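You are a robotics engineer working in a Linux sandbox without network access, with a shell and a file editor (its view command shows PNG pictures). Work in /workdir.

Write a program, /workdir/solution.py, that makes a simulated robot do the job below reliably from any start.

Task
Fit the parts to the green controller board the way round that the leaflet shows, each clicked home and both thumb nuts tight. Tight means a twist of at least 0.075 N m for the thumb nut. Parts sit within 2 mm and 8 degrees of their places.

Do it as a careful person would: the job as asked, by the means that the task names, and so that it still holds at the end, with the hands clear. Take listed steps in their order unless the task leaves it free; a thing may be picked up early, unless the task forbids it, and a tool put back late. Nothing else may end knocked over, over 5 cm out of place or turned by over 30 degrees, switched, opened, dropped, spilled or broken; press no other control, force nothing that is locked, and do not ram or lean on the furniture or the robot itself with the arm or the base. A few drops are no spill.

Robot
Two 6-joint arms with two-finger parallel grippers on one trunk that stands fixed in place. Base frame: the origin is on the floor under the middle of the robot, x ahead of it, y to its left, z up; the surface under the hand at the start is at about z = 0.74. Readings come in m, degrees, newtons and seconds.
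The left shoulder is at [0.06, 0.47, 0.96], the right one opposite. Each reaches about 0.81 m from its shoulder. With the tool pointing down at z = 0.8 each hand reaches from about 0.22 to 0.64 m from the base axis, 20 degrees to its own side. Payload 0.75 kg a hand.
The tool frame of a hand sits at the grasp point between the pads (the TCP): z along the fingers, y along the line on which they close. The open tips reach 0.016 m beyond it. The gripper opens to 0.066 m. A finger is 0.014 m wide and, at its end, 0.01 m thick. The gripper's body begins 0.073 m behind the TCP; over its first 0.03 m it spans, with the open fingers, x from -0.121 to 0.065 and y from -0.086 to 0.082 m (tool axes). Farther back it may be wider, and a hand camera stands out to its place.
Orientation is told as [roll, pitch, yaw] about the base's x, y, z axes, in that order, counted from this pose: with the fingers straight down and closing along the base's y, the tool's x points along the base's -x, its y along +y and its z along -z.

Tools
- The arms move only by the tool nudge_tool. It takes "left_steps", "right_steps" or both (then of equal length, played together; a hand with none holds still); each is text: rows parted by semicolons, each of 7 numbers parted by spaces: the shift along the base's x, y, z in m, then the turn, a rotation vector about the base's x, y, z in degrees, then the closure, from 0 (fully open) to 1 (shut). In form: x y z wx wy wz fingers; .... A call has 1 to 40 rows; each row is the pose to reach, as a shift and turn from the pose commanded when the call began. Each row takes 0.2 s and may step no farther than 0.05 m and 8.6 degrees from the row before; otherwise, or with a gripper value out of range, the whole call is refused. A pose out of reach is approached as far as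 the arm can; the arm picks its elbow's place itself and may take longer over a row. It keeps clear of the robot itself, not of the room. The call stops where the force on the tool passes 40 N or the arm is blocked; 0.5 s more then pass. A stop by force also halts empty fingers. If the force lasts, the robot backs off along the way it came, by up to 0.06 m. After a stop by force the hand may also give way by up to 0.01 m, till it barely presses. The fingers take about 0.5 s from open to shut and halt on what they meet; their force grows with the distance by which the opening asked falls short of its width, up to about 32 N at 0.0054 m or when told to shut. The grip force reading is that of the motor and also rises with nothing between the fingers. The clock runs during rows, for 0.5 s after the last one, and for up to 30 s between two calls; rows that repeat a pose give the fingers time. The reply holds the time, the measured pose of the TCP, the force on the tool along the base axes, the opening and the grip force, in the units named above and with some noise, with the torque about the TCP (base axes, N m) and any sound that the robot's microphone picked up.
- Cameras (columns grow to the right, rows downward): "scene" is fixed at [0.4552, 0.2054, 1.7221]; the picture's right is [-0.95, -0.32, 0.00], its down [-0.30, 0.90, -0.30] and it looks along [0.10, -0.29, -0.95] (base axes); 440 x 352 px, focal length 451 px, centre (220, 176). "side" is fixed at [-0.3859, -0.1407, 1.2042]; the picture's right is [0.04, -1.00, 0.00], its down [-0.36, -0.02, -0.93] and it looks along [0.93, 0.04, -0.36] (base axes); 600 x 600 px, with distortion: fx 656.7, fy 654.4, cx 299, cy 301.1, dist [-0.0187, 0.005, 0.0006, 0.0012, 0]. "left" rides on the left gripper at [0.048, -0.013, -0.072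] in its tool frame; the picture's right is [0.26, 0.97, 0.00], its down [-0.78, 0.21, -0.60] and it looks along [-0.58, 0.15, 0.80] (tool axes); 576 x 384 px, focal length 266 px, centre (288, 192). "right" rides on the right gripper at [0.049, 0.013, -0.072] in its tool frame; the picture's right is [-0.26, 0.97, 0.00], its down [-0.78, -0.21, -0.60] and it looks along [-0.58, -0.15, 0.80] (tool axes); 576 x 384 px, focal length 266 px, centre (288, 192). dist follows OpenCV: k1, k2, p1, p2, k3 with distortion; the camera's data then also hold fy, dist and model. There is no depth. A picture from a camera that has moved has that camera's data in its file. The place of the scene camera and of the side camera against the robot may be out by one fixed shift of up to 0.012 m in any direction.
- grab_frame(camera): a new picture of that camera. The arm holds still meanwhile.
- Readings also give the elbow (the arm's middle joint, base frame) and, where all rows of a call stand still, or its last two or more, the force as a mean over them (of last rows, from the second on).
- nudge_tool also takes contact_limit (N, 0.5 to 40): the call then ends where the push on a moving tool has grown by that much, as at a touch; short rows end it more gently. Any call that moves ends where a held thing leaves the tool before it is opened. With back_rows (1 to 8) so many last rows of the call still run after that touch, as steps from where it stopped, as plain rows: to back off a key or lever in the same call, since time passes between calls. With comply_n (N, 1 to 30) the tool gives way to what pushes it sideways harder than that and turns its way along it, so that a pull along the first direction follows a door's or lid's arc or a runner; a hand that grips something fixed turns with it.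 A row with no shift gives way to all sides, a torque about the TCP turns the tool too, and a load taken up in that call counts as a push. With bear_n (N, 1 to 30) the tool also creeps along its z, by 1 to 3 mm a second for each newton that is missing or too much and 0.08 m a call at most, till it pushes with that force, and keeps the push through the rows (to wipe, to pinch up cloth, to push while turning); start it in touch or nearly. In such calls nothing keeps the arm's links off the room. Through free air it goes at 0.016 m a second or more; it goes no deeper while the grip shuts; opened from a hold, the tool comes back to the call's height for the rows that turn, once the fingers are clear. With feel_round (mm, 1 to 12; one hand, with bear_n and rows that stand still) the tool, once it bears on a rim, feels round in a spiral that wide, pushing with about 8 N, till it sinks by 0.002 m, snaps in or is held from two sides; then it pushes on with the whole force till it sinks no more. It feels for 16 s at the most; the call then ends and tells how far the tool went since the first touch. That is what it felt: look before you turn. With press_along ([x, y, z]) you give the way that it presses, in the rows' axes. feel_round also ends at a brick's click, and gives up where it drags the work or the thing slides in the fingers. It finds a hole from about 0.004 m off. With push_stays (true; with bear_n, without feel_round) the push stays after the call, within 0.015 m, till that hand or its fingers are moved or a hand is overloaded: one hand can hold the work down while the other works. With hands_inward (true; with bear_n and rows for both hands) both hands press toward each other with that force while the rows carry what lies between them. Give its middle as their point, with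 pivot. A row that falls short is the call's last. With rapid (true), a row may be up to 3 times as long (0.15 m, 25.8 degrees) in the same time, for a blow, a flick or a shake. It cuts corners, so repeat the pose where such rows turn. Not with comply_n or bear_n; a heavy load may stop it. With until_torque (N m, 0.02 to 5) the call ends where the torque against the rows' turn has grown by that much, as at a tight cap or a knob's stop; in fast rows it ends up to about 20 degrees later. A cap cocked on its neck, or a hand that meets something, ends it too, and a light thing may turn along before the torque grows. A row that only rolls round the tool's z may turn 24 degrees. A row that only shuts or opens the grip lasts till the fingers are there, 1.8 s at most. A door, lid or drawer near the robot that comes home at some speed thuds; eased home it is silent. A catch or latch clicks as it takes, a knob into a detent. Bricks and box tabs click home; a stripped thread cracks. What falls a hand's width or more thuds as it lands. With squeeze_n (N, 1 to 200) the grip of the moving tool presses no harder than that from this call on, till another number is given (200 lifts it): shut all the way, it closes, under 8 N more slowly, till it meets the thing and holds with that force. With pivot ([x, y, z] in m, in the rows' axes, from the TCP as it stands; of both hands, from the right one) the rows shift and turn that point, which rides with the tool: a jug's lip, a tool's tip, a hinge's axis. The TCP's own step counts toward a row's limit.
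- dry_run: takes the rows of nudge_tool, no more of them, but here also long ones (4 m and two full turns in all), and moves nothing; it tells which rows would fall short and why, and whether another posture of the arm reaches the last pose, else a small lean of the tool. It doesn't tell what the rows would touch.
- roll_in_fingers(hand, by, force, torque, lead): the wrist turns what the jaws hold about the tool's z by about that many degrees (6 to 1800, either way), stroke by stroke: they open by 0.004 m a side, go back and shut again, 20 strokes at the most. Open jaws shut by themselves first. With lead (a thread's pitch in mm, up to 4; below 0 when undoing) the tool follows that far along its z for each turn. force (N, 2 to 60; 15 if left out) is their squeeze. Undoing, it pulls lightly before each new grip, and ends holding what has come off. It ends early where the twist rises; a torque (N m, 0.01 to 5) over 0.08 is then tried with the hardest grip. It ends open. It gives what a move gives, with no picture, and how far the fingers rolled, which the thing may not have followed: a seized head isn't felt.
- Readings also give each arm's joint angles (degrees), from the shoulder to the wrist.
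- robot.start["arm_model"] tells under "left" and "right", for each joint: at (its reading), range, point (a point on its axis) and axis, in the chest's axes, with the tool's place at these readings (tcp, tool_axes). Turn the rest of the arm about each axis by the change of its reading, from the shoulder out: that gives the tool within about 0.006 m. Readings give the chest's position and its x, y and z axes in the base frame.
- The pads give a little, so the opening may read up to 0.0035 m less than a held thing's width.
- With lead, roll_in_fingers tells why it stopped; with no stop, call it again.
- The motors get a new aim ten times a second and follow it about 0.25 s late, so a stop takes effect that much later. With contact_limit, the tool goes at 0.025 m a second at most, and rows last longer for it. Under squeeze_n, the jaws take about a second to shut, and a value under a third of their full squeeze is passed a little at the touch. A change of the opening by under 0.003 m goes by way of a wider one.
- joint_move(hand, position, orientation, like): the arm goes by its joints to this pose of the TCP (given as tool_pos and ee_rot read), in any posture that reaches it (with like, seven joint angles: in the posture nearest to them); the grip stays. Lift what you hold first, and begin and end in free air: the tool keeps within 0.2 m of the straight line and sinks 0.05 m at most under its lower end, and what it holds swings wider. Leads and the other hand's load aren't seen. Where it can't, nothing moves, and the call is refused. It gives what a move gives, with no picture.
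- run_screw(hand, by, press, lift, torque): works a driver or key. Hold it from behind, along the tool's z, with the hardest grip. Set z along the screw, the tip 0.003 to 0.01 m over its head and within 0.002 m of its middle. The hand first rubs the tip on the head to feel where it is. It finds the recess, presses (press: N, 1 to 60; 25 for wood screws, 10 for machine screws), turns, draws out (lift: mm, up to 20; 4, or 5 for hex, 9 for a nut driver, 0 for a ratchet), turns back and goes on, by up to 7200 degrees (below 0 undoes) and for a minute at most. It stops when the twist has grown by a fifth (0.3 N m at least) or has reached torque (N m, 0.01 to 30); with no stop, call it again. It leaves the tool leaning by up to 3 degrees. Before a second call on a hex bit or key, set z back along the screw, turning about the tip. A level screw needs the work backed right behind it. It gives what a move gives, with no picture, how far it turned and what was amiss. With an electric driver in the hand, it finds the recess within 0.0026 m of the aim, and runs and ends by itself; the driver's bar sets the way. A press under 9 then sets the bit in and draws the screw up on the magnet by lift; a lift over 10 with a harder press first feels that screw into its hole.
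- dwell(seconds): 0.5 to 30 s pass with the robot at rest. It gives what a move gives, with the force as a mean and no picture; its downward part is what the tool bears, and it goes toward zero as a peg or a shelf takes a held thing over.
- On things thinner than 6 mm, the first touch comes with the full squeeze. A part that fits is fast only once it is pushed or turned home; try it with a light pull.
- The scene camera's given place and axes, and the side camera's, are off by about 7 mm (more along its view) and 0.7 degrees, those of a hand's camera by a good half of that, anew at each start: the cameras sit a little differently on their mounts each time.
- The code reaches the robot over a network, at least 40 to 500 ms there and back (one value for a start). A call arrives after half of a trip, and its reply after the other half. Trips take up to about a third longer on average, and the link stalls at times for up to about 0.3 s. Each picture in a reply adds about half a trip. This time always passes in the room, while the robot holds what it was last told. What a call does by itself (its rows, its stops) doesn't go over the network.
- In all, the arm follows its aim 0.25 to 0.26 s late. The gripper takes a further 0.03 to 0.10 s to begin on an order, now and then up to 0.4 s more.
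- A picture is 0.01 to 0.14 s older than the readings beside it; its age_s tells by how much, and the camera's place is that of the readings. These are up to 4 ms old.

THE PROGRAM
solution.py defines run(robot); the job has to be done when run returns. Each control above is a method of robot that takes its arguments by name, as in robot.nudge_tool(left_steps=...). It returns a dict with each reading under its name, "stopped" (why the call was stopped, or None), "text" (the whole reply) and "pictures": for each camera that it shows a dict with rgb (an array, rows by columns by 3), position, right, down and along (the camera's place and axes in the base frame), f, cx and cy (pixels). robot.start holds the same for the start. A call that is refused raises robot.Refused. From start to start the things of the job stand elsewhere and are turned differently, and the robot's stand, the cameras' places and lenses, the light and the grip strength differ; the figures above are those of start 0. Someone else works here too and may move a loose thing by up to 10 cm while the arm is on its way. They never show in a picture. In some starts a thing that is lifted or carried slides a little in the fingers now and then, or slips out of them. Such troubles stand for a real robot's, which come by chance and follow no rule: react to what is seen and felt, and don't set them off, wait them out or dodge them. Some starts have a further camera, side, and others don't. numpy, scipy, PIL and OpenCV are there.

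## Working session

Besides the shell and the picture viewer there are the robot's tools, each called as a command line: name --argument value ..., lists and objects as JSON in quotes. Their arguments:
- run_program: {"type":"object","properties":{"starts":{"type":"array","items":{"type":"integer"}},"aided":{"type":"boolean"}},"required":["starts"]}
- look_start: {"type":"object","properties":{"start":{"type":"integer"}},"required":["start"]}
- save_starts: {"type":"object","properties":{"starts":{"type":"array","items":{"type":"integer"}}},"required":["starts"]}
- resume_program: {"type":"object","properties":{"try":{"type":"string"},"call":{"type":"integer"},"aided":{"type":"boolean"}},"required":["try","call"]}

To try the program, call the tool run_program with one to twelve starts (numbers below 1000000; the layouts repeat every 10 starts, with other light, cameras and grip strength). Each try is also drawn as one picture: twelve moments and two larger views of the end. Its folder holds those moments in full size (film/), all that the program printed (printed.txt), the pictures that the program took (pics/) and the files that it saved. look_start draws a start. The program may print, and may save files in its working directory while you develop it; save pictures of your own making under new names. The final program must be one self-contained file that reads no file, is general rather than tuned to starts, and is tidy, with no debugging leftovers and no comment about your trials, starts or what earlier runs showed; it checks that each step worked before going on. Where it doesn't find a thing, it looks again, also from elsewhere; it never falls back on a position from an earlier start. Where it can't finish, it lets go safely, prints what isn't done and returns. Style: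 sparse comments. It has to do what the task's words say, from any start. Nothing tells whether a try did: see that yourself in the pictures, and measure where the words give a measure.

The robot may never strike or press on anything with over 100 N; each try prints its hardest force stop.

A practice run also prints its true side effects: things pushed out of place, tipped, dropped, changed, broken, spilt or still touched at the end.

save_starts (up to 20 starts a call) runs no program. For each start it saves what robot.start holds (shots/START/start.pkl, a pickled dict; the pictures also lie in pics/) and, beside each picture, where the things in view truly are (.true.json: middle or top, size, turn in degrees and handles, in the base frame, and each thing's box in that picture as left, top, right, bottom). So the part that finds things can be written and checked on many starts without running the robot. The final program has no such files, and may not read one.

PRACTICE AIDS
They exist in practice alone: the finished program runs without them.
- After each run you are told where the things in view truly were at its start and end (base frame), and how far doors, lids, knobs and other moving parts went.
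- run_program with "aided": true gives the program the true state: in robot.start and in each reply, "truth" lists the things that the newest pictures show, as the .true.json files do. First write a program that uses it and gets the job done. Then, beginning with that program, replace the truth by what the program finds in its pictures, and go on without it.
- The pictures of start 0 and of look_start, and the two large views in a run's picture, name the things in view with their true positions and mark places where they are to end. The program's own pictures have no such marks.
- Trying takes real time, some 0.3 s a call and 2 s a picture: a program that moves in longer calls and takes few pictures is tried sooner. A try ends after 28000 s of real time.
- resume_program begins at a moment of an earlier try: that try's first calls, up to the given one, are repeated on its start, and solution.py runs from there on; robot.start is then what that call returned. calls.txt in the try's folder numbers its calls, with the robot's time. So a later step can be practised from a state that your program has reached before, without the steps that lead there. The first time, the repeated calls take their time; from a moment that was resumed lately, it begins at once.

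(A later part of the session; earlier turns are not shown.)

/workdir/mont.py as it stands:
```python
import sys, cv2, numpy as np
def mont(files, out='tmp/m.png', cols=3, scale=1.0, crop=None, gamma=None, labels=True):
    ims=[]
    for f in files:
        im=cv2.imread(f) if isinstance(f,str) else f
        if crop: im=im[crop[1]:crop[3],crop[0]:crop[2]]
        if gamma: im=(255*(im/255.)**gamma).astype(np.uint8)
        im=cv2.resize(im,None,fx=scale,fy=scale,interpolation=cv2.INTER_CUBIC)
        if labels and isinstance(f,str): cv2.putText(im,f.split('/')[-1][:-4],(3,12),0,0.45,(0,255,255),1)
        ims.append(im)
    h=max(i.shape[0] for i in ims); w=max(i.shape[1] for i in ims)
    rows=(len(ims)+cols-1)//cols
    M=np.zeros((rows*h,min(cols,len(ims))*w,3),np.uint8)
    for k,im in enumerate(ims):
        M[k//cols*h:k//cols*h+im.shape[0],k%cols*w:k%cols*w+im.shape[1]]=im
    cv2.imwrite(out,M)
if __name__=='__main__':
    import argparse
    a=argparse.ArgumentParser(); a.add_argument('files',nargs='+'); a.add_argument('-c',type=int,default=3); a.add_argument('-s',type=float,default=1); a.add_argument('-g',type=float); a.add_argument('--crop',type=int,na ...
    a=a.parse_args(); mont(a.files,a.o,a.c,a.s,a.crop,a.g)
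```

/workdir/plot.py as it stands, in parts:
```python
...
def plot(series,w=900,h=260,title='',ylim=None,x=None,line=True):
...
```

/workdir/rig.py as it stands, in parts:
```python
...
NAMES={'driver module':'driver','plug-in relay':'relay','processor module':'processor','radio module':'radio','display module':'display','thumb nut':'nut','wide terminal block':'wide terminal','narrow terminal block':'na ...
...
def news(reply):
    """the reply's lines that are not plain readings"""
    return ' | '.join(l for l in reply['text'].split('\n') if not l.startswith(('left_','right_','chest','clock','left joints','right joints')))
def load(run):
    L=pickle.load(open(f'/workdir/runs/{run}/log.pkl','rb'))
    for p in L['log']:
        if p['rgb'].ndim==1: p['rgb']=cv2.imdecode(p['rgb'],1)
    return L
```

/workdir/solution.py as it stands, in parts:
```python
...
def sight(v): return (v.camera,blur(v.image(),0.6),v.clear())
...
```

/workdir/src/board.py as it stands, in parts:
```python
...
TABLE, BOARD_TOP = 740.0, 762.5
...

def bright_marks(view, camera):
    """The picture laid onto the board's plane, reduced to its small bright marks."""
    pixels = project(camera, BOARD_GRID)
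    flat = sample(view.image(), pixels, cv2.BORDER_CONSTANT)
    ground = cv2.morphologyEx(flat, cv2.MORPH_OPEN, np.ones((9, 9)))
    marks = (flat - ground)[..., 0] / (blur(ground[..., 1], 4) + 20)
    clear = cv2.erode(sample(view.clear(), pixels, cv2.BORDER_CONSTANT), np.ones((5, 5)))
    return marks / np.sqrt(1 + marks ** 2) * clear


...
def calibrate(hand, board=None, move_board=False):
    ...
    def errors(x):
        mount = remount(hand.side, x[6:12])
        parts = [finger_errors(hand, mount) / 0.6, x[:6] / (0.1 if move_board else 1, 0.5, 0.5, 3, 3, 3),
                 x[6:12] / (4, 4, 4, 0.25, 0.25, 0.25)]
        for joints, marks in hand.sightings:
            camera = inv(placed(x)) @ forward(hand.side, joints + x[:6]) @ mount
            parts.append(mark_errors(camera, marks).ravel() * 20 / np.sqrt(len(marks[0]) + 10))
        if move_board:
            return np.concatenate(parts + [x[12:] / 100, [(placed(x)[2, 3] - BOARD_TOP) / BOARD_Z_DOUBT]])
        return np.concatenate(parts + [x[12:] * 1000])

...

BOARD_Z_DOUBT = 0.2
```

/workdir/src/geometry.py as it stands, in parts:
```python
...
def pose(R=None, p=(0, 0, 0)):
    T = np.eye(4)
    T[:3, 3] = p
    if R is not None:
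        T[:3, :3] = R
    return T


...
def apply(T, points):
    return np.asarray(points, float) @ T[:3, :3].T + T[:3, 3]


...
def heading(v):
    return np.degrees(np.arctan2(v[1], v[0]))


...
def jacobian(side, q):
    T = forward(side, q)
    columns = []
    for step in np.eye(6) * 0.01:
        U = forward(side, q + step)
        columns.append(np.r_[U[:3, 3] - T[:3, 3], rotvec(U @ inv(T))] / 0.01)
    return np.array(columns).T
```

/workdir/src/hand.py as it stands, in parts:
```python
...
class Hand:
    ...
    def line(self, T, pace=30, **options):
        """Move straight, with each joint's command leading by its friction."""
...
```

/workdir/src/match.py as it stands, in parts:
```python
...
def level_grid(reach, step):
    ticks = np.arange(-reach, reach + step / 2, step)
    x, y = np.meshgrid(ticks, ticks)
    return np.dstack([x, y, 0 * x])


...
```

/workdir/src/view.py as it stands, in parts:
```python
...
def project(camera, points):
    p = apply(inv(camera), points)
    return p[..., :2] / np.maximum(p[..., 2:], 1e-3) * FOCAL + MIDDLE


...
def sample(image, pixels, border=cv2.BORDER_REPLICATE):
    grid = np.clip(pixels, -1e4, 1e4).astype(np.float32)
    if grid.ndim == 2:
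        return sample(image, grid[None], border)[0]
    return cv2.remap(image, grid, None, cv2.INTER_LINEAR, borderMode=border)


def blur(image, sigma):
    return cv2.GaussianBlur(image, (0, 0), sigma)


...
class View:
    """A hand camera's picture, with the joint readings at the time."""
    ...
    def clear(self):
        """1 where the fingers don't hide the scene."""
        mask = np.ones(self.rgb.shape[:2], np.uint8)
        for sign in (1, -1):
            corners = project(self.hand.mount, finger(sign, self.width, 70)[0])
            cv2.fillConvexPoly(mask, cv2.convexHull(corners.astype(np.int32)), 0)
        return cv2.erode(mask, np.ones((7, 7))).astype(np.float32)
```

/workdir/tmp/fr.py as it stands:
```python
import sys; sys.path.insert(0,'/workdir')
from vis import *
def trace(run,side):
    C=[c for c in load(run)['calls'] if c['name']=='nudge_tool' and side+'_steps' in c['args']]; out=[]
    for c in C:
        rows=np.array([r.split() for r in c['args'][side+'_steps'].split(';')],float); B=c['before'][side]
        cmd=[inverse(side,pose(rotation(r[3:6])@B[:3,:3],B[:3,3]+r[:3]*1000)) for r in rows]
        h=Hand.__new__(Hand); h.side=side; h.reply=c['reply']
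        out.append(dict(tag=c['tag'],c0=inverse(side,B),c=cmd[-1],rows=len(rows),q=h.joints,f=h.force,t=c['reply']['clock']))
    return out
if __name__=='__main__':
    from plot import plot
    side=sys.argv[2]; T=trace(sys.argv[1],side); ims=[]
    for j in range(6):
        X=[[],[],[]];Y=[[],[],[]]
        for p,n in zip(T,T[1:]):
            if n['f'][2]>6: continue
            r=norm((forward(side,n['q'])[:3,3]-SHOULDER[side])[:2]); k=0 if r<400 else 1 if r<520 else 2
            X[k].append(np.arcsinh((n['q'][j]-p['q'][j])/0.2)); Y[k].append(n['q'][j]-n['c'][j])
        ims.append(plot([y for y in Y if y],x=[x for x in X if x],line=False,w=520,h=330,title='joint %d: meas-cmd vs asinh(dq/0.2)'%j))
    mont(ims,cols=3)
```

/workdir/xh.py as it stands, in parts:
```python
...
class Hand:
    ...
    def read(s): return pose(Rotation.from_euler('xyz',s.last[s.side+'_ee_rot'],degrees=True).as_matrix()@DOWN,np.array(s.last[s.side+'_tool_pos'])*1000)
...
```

View /workdir/tmp/m.png

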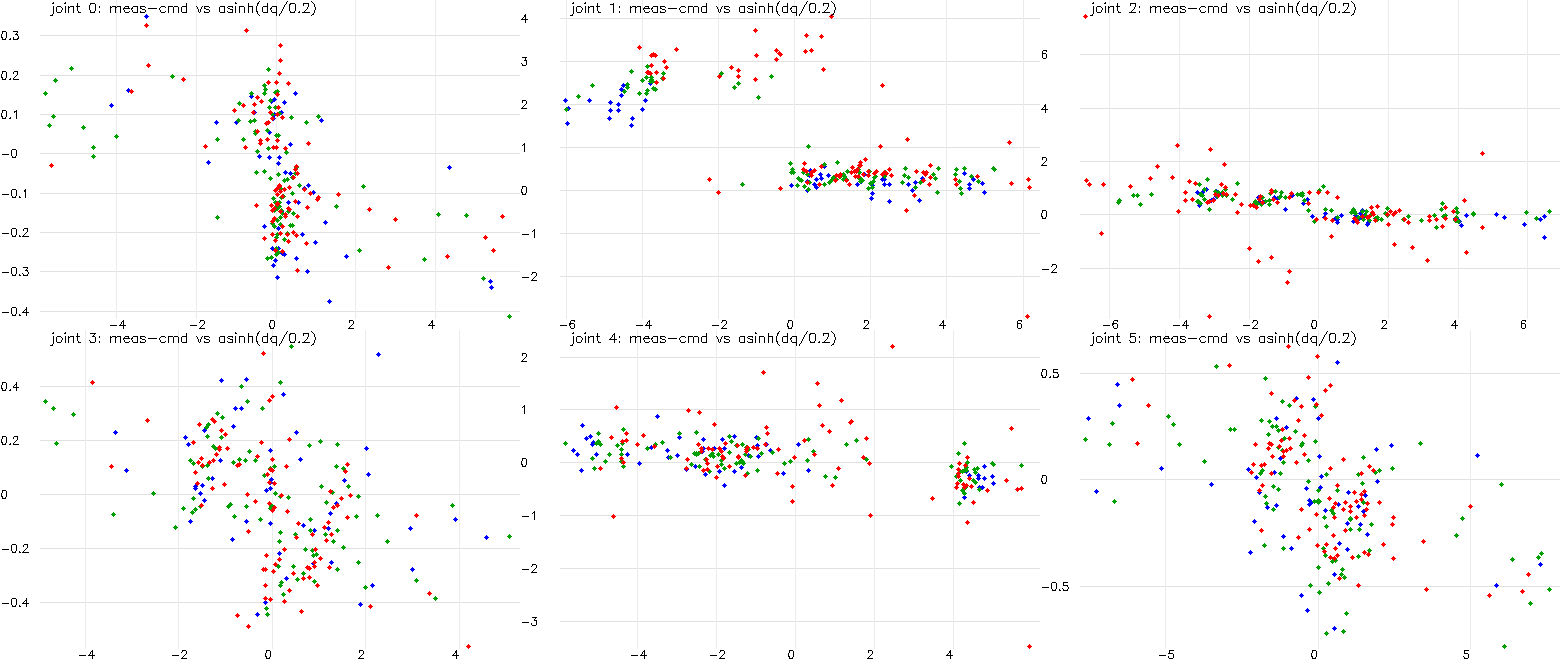

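```bash
cd /workdir; cat > tmp/fr2.py <<'E'
from fr import *
T=trace('011_start4','left'); C=[c for c in load('011_start4')['calls'] if c['name']=='nudge_tool']
for t,c in zip(T,C):
    if t['tag'].startswith(('relay','fuse d')): print('%-13s'%t['tag'][:13],t['rows'],'c',t['c'].round(2),'e',(t['q']-t['c']).round(2),'ja-q',(np.array(c['reply']['left_joint angles'])[[1,3,5]]-t['q'][[1,2,4]]).round(1),news(c['reply'])[:60])
E
cd tmp; python fr2.py
```

```text
relay above   3 c [-24.94  44.46  49.34  -5.93  79.43  62.66] e [ 0.02  2.86  0.54 -0.25 -0.06  0.16] ja-q [-0.   0.   0.1] 
relay above   23 c [ -54.02   16.11  102.17   -1.37   61.93 -147.27] e [ 0.07  2.18 -0.14 -0.04  0.09  0.19] ja-q [ 0. -0. -0.] 
relay above   4 c [ -54.17   26.04  107.3    -1.37   46.67 -147.57] e [ 0.08  0.05 -0.2  -0.04  0.55  0.15] ja-q [0.  0.  0.1] 
relay above   3 c [ -54.17   26.04  107.3    -1.37   46.67 -147.57] e [ 0.04  0.1  -0.08 -0.01  0.25  0.09] ja-q [-0.   0.1 -0.1] 
relay above   2 c [ -53.87   28.65  105.45   -0.36   45.12 -137.8 ] e [-0.2   0.19  0.57 -0.08  0.58 -0.26] ja-q [-0.   0.1 -0.1] 
relay above   1 c [ -53.87   29.45  106.62   -0.95   44.24 -137.8 ] e [-0.18  0.06  0.06 -0.01  0.17 -0.16] ja-q [-0.  0. -0.] 
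relay above   1 c [ -53.87   29.99  105.56   -0.34   43.66 -138.42] e [-0.19  0.31  0.64 -0.01  0.32 -0.08] ja-q [0. 0. 0.] 
relay before  3 c [ -53.87   29.99  105.56   -0.34   43.67 -138.42] e [-0.1   0.38  0.55  0.    0.2  -0.1 ] ja-q [-0.1 -0.  -0.1] 
relay before  4 c [ -53.87   19.4   103.28   -0.79   54.83 -137.99] e [-0.11  2.29  0.89  0.34 -0.5  -0.53] ja-q [ 0.  -0.1  0.1] 
relay before  2 c [ -53.87   15.47  100.95   -0.81   60.95 -138.1 ] e [-0.09  2.35  0.57  0.32 -0.17 -0.41] ja-q [-0.  -0.  -0.1] 
relay before  9 c [ -30.43   66.35   11.46   -1.21  102.17 -123.58] e [-0.25 -2.91  7.45  0.26 -3.47 -0.12] ja-q [-0.2  0.5 -0.3] 
relay before  3 c [ -30.28   62.76   27.52   -1.52   89.5  -123.32] e [-0.23 -0.05  2.29  0.13 -1.02 -0.13] ja-q [-0.   0.1 -0.1] 
relay down    2 c [ -33.14   65.08   25.09    5.85   90.14 -124.35] e [ 0.22 -0.47  2.47 -0.56 -1.01  0.07] ja-q [-0.1  0.1 -0.1] 
relay down    2 c [ -33.14   65.25   26.27    5.85   88.2  -123.91] e [ 0.1   0.41  0.37 -0.09  0.26 -0.31] ja-q [-0.1  0.2 -0.2] 
relay down    1 c [ -33.15   62.49   27.86    5.25   87.58 -124.59] e [ 0.12  3.23 -1.76  0.04  1.17  0.42] ja-q [-0.1  0.1 -0. ] 
relay down    2 c [ -33.15   62.49   28.09    5.86   87.27 -124.62] e [ 0.08  3.15 -1.11 -0.34  0.72  0.35] ja-q [-0.   0.  -0.1] 
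relay down    2 c [ -32.84   65.55   28.31    5.86   86.97 -124.66] e [-0.12  0.53 -0.18 -0.15  0.06  0.14] ja-q [ 0.1 -0.2  0.1] 
relay down    1 c [ -32.84   62.74   28.52    5.26   86.97 -124.09] e [-0.1   3.24 -0.15  0.15  0.16 -0.1 ] ja-q [ 0.1 -0.4  0.2] 
relay down    1 c [ -32.85   62.73   28.53    5.86   86.38 -124.73] e [-0.08  3.17 -0.17 -0.31  0.11  0.24] ja-q [-0.1  0.1 -0.1] 
relay down    1 c [ -33.15   65.83   28.91    5.86   86.11 -124.73] e [ 0.18  1.02 -1.27  0.01  0.77  0.08] ja-q [ 0.1 -0.3  0.2] 
relay down    1 c [ -33.15   63.03   29.09    5.27   85.82 -124.2 ] e [ 0.02  4.05 -3.79  0.28  2.21 -0.32] ja-q [-0.1  0.1 -0. ] 
relay down    2 c [ -32.84   63.13   29.26    5.27   85.55 -124.2 ] e [-0.22  3.7  -1.69  0.03  0.98 -0.14] ja-q [ 0.2 -0.4  0.2] 
relay down    1 c [ -32.84   63.31   29.49    5.87   85.15 -124.88] e [-0.2   3.59 -2.11 -0.44  1.5   0.37] ja-q [ 0.1 -0.2  0.1] 
relay down    2 c [ -32.85   63.49   29.7     5.88   84.76 -124.93] e [-0.14  3.56 -2.52 -0.27  1.71  0.28] ja-q [-0.1  0.2 -0.2] 
relay down    2 c [ -32.84   63.68   29.89    5.88   84.38 -124.93] e [-0.13  2.65 -1.23 -0.26  0.95  0.3 ] ja-q [ 0.1 -0.1  0.1] 
relay pushed  1 c [ -32.84   63.68   29.89    5.88   84.38 -124.93] e [-0.14  2.82 -1.59 -0.2   1.07  0.21] ja-q [-0.2  0.3 -0.3] 
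relay pushed  3 c [ -32.84   63.68   29.89    5.88   84.38 -124.93] e [-0.03  2.57 -0.3  -0.23  0.25  0.12] ja-q [ 0.  -0.2  0.1] 
relay pushed  3 c [ -32.84   65.07   21.2     5.88   93.45 -123.46] e [ 0.01  0.26  2.61 -0.11 -1.13 -0.21] ja-q [ 0.1 -0.2  0.1] 
fuse down     4 c [-34.22  39.88  77.8   -0.72  62.6   53.73] e [ 0.15  0.52 -0.19 -0.25  0.38 -0.36] ja-q [ 0. -0.  0.] 
fuse down     1 c [-34.22  40.64  78.06  -0.72  61.56  53.73] e [ 0.12  0.28 -0.04 -0.15  0.17 -0.32] ja-q [-0.   0.1 -0. ] 
fuse down     1 c [-34.22  41.04  77.08  -1.31  61.05  53.73] e [ 0.12  0.42  0.55 -0.05  0.46  0.02] ja-q [-0.1  0.1 -0. ] 
fuse down     1 c [-34.22  41.04  78.23  -0.71  60.8   53.12] e [ 0.1   0.42 -0.12 -0.28  0.11  0.04] ja-q [ 0.  -0.1  0.1] 
fuse down     1 c [-34.22  41.44  77.18  -0.71  60.8   53.72] e [ 0.06  0.32  0.66 -0.09  0.2  -0.49] ja-q [ 0.   0.1 -0. ] 
fuse down     1 c [-33.92  41.64  78.33  -1.31  60.3   53.72] e [-0.26  0.19 -0.16  0.18 -0.17 -0.24] ja-q [ 0.1 -0.1  0.1] 
fuse down     1 c [-33.92  41.84  77.28  -0.71  60.65  53.11] e [-0.25  0.26  0.4  -0.44  0.07  0.08] ja-q [-0.  -0.1 -0. ] 
fuse down     1 c [-33.92  42.05  78.42  -0.71  59.8   53.71] e [-0.27  0.05 -0.45 -0.4   0.41 -0.35] ja-q [ 0.1 -0.1  0.1] 
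fuse down     1 c [-33.92  42.26  78.46  -0.71  59.56  53.71] e [-0.32 -0.1  -0.44 -0.33  0.48 -0.33] ja-q [ 0.  -0.   0.1] 
fuse down     1 c [-33.93  42.46  78.5   -0.71  59.31  53.71] e [-0.33 -0.26 -0.49 -0.34  0.68 -0.34] ja-q [-0. -0.  0.] 
fuse down     2 c [-33.92  42.78  78.55  -0.71  58.95  53.71] e [-0.3  -0.31 -0.48 -0.34  0.72 -0.31] ja-q [0. 0. 0.] 
fuse down     2 c [-33.92  43.1   78.59  -0.71  58.58  53.71] e [-0.31 -0.63 -0.38 -0.27  0.86 -0.35] ja-q [-0.1 -0.  -0. ] 
fuse down     2 c [-33.92  43.42  78.63  -0.71  58.22  53.71] e [-0.3  -1.04 -0.25 -0.3   1.   -0.32] ja-q [ 0.  -0.1  0.1] 
```

```bash
cd /workdir; cat > tmp/fr3.py <<'E'
from fr import *
from plot import plot
T=trace('011_start4','left'); C=[c for c in load('011_start4')['calls'] if c['name']=='nudge_tool']
E=[];U=[];Rr=[]
for t,c in zip(T,C):
    J=jacobian('left',t['q']); Jm=np.vstack([J[:3]*180/np.pi/1000,J[3:]])
    U.append(Jm.T@np.r_[c['reply']['left_force'],c['reply']['left_ft_torque']]); E.append(t['q']-t['c']); Rr.append(t['q'][2]>45)
E,U,Rr=map(np.array,(E,U,Rr)); ims=[]
for j in range(6):
    k=np.polyfit(E[Rr,j],U[Rr,j],1); print(j,k, 'Nm/rad',k[0]*57.3)
    ims.append(plot([U[Rr,j]],x=[E[Rr,j]],line=False,w=520,h=330,title='joint %d torque vs e'%j))
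mont(ims,cols=3,out='/workdir/tmp/m.png')
E
cd tmp; sed -i "s#open(f'/workdir/runs#open(f'/workdir/runs#" ../rig.py; python fr3.py
```

```text
0 [1.9  0.06] Nm/rad 108.8889242360882
1 [ 2.42 -3.  ] Nm/rad 138.77969638004018
2 [ 5.39 -1.54] Nm/rad 308.89704953453486
3 [0.44 0.  ] Nm/rad 25.07927606733644
4 [1.15 0.47] Nm/rad 66.0702092206115
5 [0.06 0.  ] Nm/rad 3.6066374098128007
```

View /workdir/tmp/m.png

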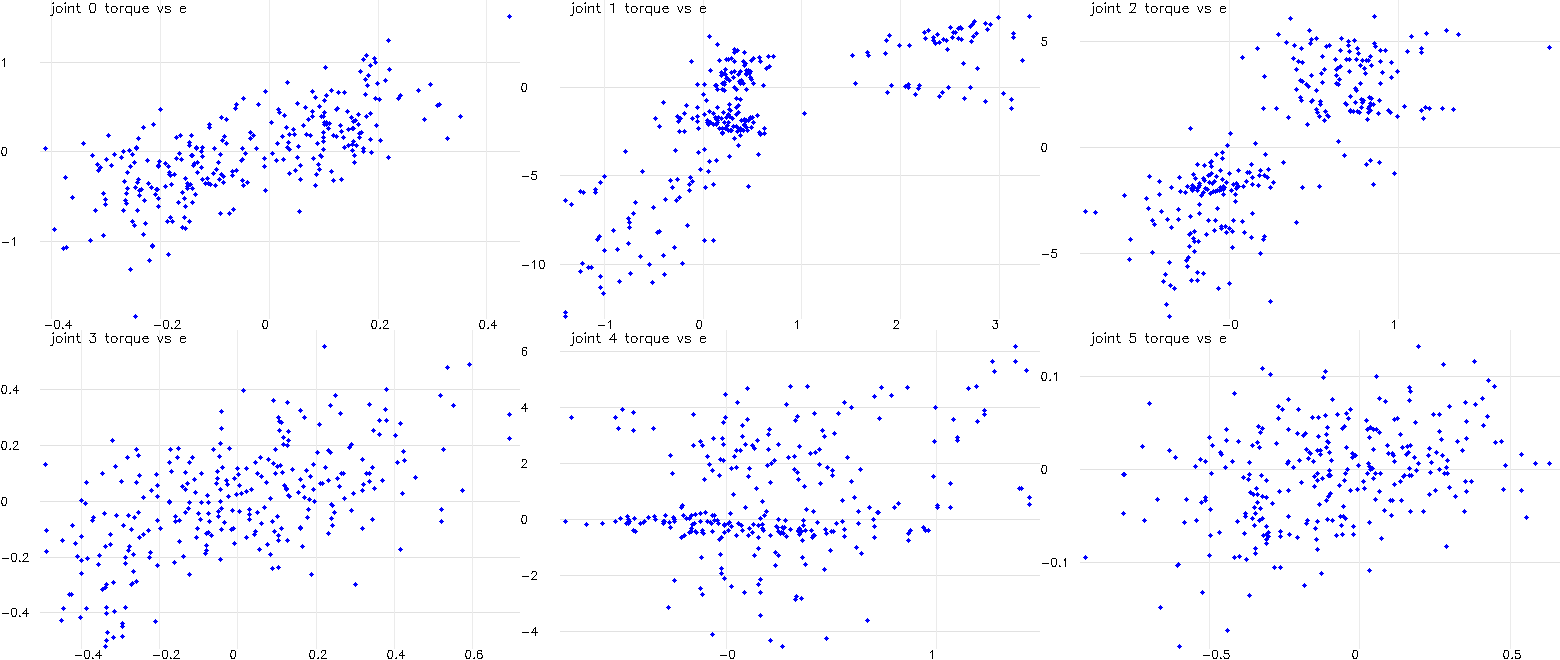

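```bash
cd /workdir
cat > tmp/lay.py <<'E'
import sys; sys.path.insert(0,'/workdir')
from vis import *
import json,glob
B={0:(520,-210,-135),1:(500,-210,-135),2:(500,-240,-135),3:(465,-181,-134),4:(526,207,-90),5:(525,210,-90),6:(600,-160,-135),7:(525,210,-90),8:(490,-240,-135),9:(530,-190,-135)}
def things(s):
    out=[]
    for k in (s,s+10):
      for f in glob.glob(f'/workdir/shots/{k}/pics/*.true.json'):
        for t in json.load(open(f))['things']:
            if t['name'] in NAMES or 'leaflet' in t['name']:
                if not any(u['name']==t['name'] and norm(np.subtract(u['centre'],t['centre']))<0.012 for u in out): out.append(t)
    return out
if __name__=='__main__':
  ims=[]
  for s in range(10):
    b=pose(rz(B[s][2]),(*B[s][:2],762.5)); im=np.full((330,400,3),255,np.uint8)
    f=lambda p:tuple(np.round(np.array([200,110])+apply(inv(b),[p[0],p[1],0])[:2]*[.4,-.4]).astype(int).tolist())
    cv2.polylines(im,[np.array([f(apply(b,[x,y,0])) for x,y in((-110,-68),(110,-68),(110,68),(-110,68))])],True,(0,160,0))
    for sd in SHOULDER: cv2.circle(im,f(SHOULDER[sd]),int(595*.4),(200,200,200)); cv2.circle(im,f(SHOULDER[sd]),4,(0,0,0),-1)
    cv2.line(im,f((160,-470)),f((160,470)),(0,0,0)); P=[]
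    for t in things(s):
        c=np.array(t['centre'])*1000
        if 'leaflet' in t['name']: cv2.polylines(im,[np.array([f(c+rz(t['yaw'])@[x,y,0]) for x,y in((-210,-96),(210,-96),(210,96),(-210,96))])],True,(0,0,255))
        else: cv2.circle(im,f(c),4,(255,0,0),-1); cv2.putText(im,NAMES[t['name']][:2],f(c),0,0.35,(0,0,200)); P.append(apply(inv(b),c)[:2])
    P=np.array(P); D=norm(P[:,None]-P,axis=2)+1e3*np.eye(len(P)); print(s,len(P),P.min(0),P.max(0),D.min())
    cv2.putText(im,str(s),(3,15),0,0.6,(0,0,0)); ims.append(im)
  mont(ims,cols=4,out='/workdir/tmp/m.png')
E
python tmp/lay.py
```

```text
0 14 [-238.29 -222.74] [222.03 -21.21] 41.76122603564218
1 14 [-266.58 -205.77] [251.73  39.6 ] 46.957427527495575
2 14 [-282.14 -250.32] [284.26  46.67] 52.697248505021555
3 14 [-249.22 -218.86] [288.94  60.16] 39.66106403010388
4 14 [-278. -228.] [264.   4.] 45.09988913511872
5 14 [-294. -227.] [270. -29.] 43.73785545725808
6 14 [-239.71 -255.27] [330.93  21.21] 51.31276644267
7 14 [-281. -219.] [271.   5.] 38.600518131237564
8 14 [-271.53 -251.02] [142.84  43.13] 42.44997055358226
9 14 [-255.97 -241.83] [207.89  42.43] 46.61544808322663
```

View /workdir/tmp/m.png

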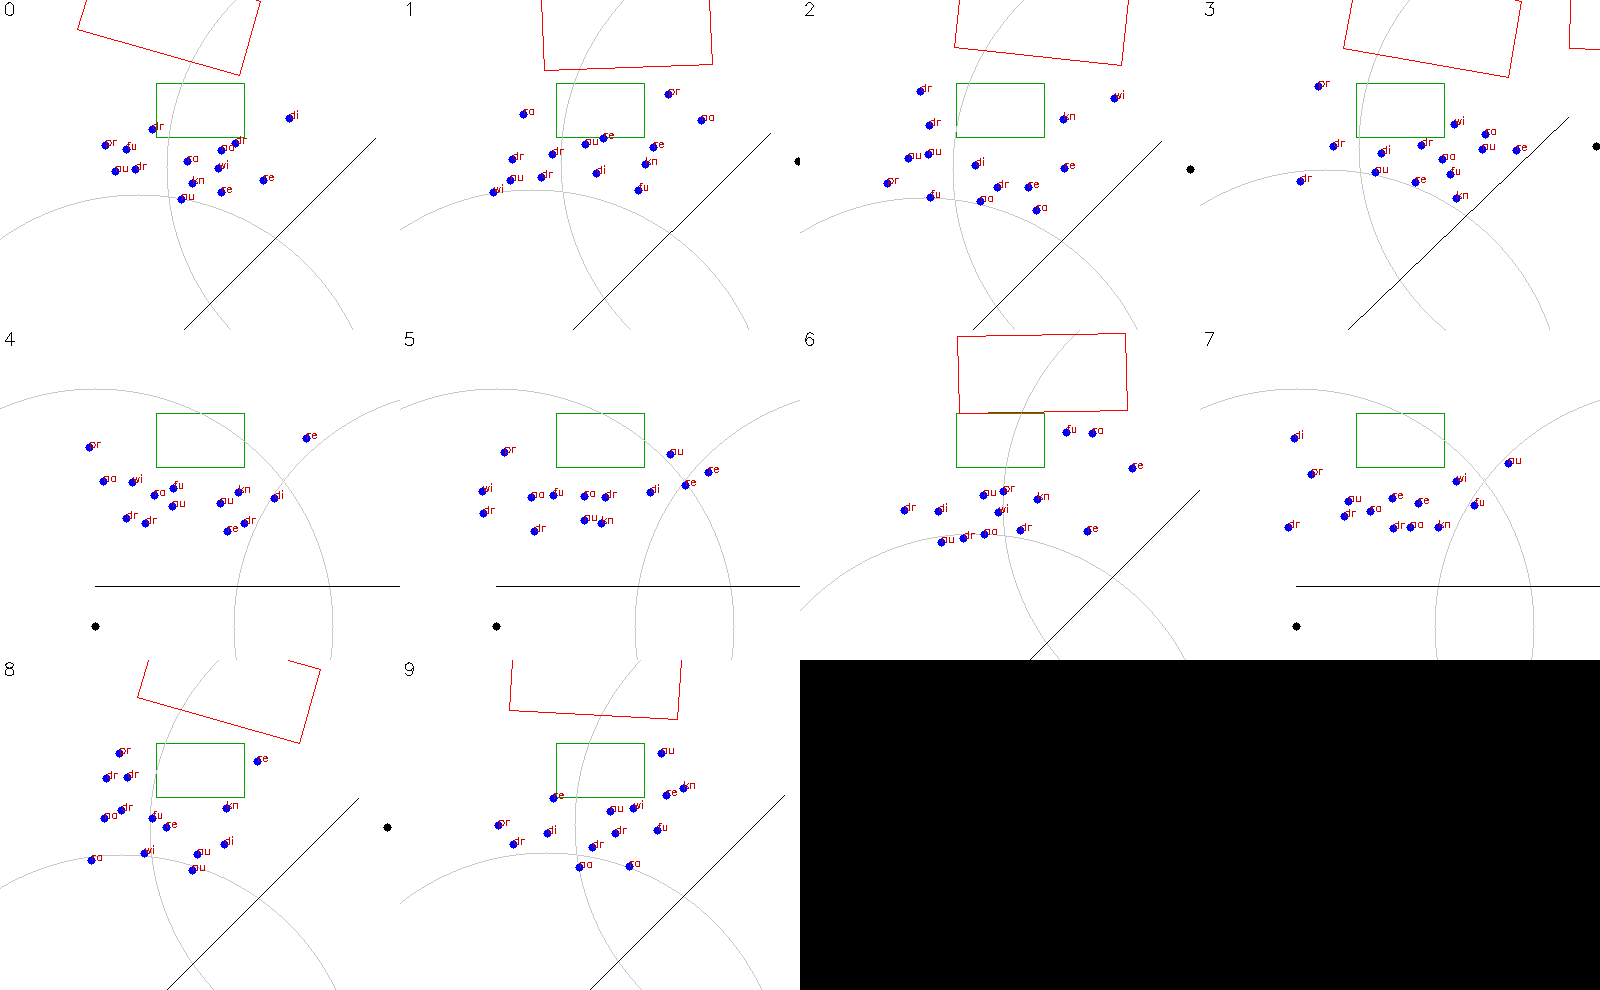

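```bash
cd /workdir; python - <<'E'
s=open('src/board.py').read()
s=s.replace('''def bright_marks(view, camera):''','''def laid_flat(view, camera, points, cell):
    """The picture's colours at a grid of points, with the table about white, and where they are in sight."""
    pixels = project(camera, points)
    spacing = np.maximum(*(norm(np.gradient(pixels, axis=axis), axis=2) for axis in (0, 1)))
    usable = sample(view.clear(), pixels, cv2.BORDER_CONSTANT) * (spacing < 8 * cell)
    image = view.image() / view.white
    soft = 0.4 * np.median(spacing[usable > 0]) if usable.any() else 1
    return sample(blur(image, max(soft, 0.3)), pixels) / (np.percentile(image, 75) + 1), usable


def spot_board(view):
    """How well a green rectangle of the board's size shows, and its pose up to half a turn."""
    camera = view.camera
    ahead = camera[:2, 2] / max(-camera[2, 2], 0.7) * 0.5 * (camera[2, 3] - BOARD_TOP)
    points = level_grid(480, 4) + np.r_[camera[:2, 3] + ahead, BOARD_TOP]
    rgb, usable = laid_flat(view, camera, points, 4)
    green = (rgb[..., 1] - 0.7 * rgb[..., 0] - 0.3 * rgb[..., 2]) / (rgb.mean(2) + 0.1)
    green = (np.clip(green / 0.1 - 2, -1, 1) * usable).astype(np.float32)
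    best = (-1, None)
    for yaw in range(0, 180, 3):
        x, y, _ = np.abs(level_grid(160, 4) @ rz(yaw)).transpose(2, 0, 1)
        off = np.maximum(x - 110, y - 68)
        wanted = np.where(off < 0, 1, -1.5 * (off < 22))
        _, score, _, (j, i) = cv2.minMaxLoc(cv2.filter2D(green, -1, wanted / np.abs(wanted).sum(),
                                                         borderType=cv2.BORDER_CONSTANT))
        if score > best[0]:
            best = (score, pose(rz(yaw), points[i, j]))
    return best


def bright_marks(view, camera):''')
s=s.replace("/ BOARD_Z_DOUBT]])","/ 0.2]])").replace("\n\nBOARD_Z_DOUBT = 0.2\n","")
open('src/board.py','w').write(s)
E
cat > tmp/b2.py <<'E'
from lay import *
for s in range(20):
    S=pickle.load(open(f'/workdir/shots/{s}/start.pkl','rb')); out=''
    for side in ('left','right'):
        v=View(H(side,np.zeros(6),np.zeros(6)),S['pictures'][side],66); t=time.time(); sc,T=spot_board(v); b=B[s%10]
        out+='  %s %.2f d %4.0f yaw %4.0f white %s'%(side[0],sc,norm(T[:2,3]-b[:2]),(heading(T[:3,0])-b[2]+90)%180-90,v.white)
    print(s,out,'%.2fs'%(time.time()-t))
E
cd tmp; python b2.py
```

```text
0   l 0.23 d  568 yaw   30 white [0.95 1.02 1.03]  r 0.68 d   17 yaw   -3 white [0.91 1.01 1.08] 0.38s
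1   l 0.22 d  522 yaw  -12 white [1.07 1.04 0.89]  r 0.76 d   32 yaw    0 white [1.02 1.04 0.95] 0.43s
2   l 0.22 d  545 yaw  -12 white [1.09 1.01 0.91]  r 0.61 d   17 yaw    0 white [1.08 1.   0.92] 0.43s
3   l 0.30 d    9 yaw   17 white [0.99 1.   1.  ]  r 0.43 d   42 yaw   26 white [0.98 1.01 1.01] 0.44s
4   l 0.37 d  358 yaw   12 white [1.06 1.01 0.93]  r 0.22 d  448 yaw   15 white [1.06 0.99 0.95] 0.42s
5   l 0.57 d    9 yaw    0 white [1.05 1.03 0.92]  r 0.34 d  262 yaw    0 white [0.99 1.02 0.99] 0.46s
6   l 0.29 d   13 yaw   -3 white [1.13 1.   0.87]  r 0.43 d   26 yaw    0 white [1.14 1.   0.86] 0.44s
7   l 0.54 d   32 yaw   -6 white [1.12 1.04 0.84]  r 0.32 d   80 yaw  -90 white [1.07 1.03 0.9 ] 0.45s
8   l 0.23 d   69 yaw   24 white [0.98 1.02 1.  ]  r 0.55 d   33 yaw    3 white [0.98 1.02 1.  ] 0.45s
9   l 0.28 d   36 yaw   21 white [1.03 1.02 0.96]  r 0.72 d    8 yaw   -3 white [0.95 1.02 1.02] 0.43s
10   l 0.22 d  529 yaw  -12 white [1.01 1.02 0.97]  r 0.70 d   16 yaw    0 white [0.99 1.01 0.99] 0.42s
11   l 0.22 d  544 yaw  -12 white [1.04 1.02 0.94]  r 0.78 d   32 yaw    0 white [0.98 1.02 1.  ] 0.45s
12   l 0.24 d   81 yaw   27 white [1.01 1.01 0.98]  r 0.81 d   14 yaw   -3 white [1.02 1.   0.99] 0.35s
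13   l 0.30 d  105 yaw   89 white [1.06 1.04 0.9 ]  r 0.43 d   50 yaw   -4 white [1.04 1.02 0.93] 0.47s
14   l 0.43 d    6 yaw    3 white [0.99 1.03 0.99]  r 0.22 d  454 yaw   57 white [1.01 1.03 0.96] 0.45s
15   l 0.57 d    8 yaw    0 white [1.08 1.01 0.92]  r 0.32 d  265 yaw    0 white [1.03 1.01 0.96] 0.45s
16   l 0.23 d  571 yaw   66 white [1.09 1.05 0.86]  r 0.29 d   32 yaw    3 white [1.08 1.01 0.91] 0.42s
17   l 0.64 d   28 yaw   -6 white [1.11 1.03 0.86]  r 0.34 d   67 yaw   84 white [1.08 1.02 0.9 ] 0.45s
18   l 0.23 d  600 yaw   30 white [1.1  1.01 0.88]  r 0.66 d   33 yaw    0 white [1.1 1.  0.9] 0.52s
19   l 0.22 d  494 yaw  -12 white [1.06 1.01 0.93]  r 0.44 d   12 yaw    0 white [1.09 1.01 0.9 ] 0.46s
```

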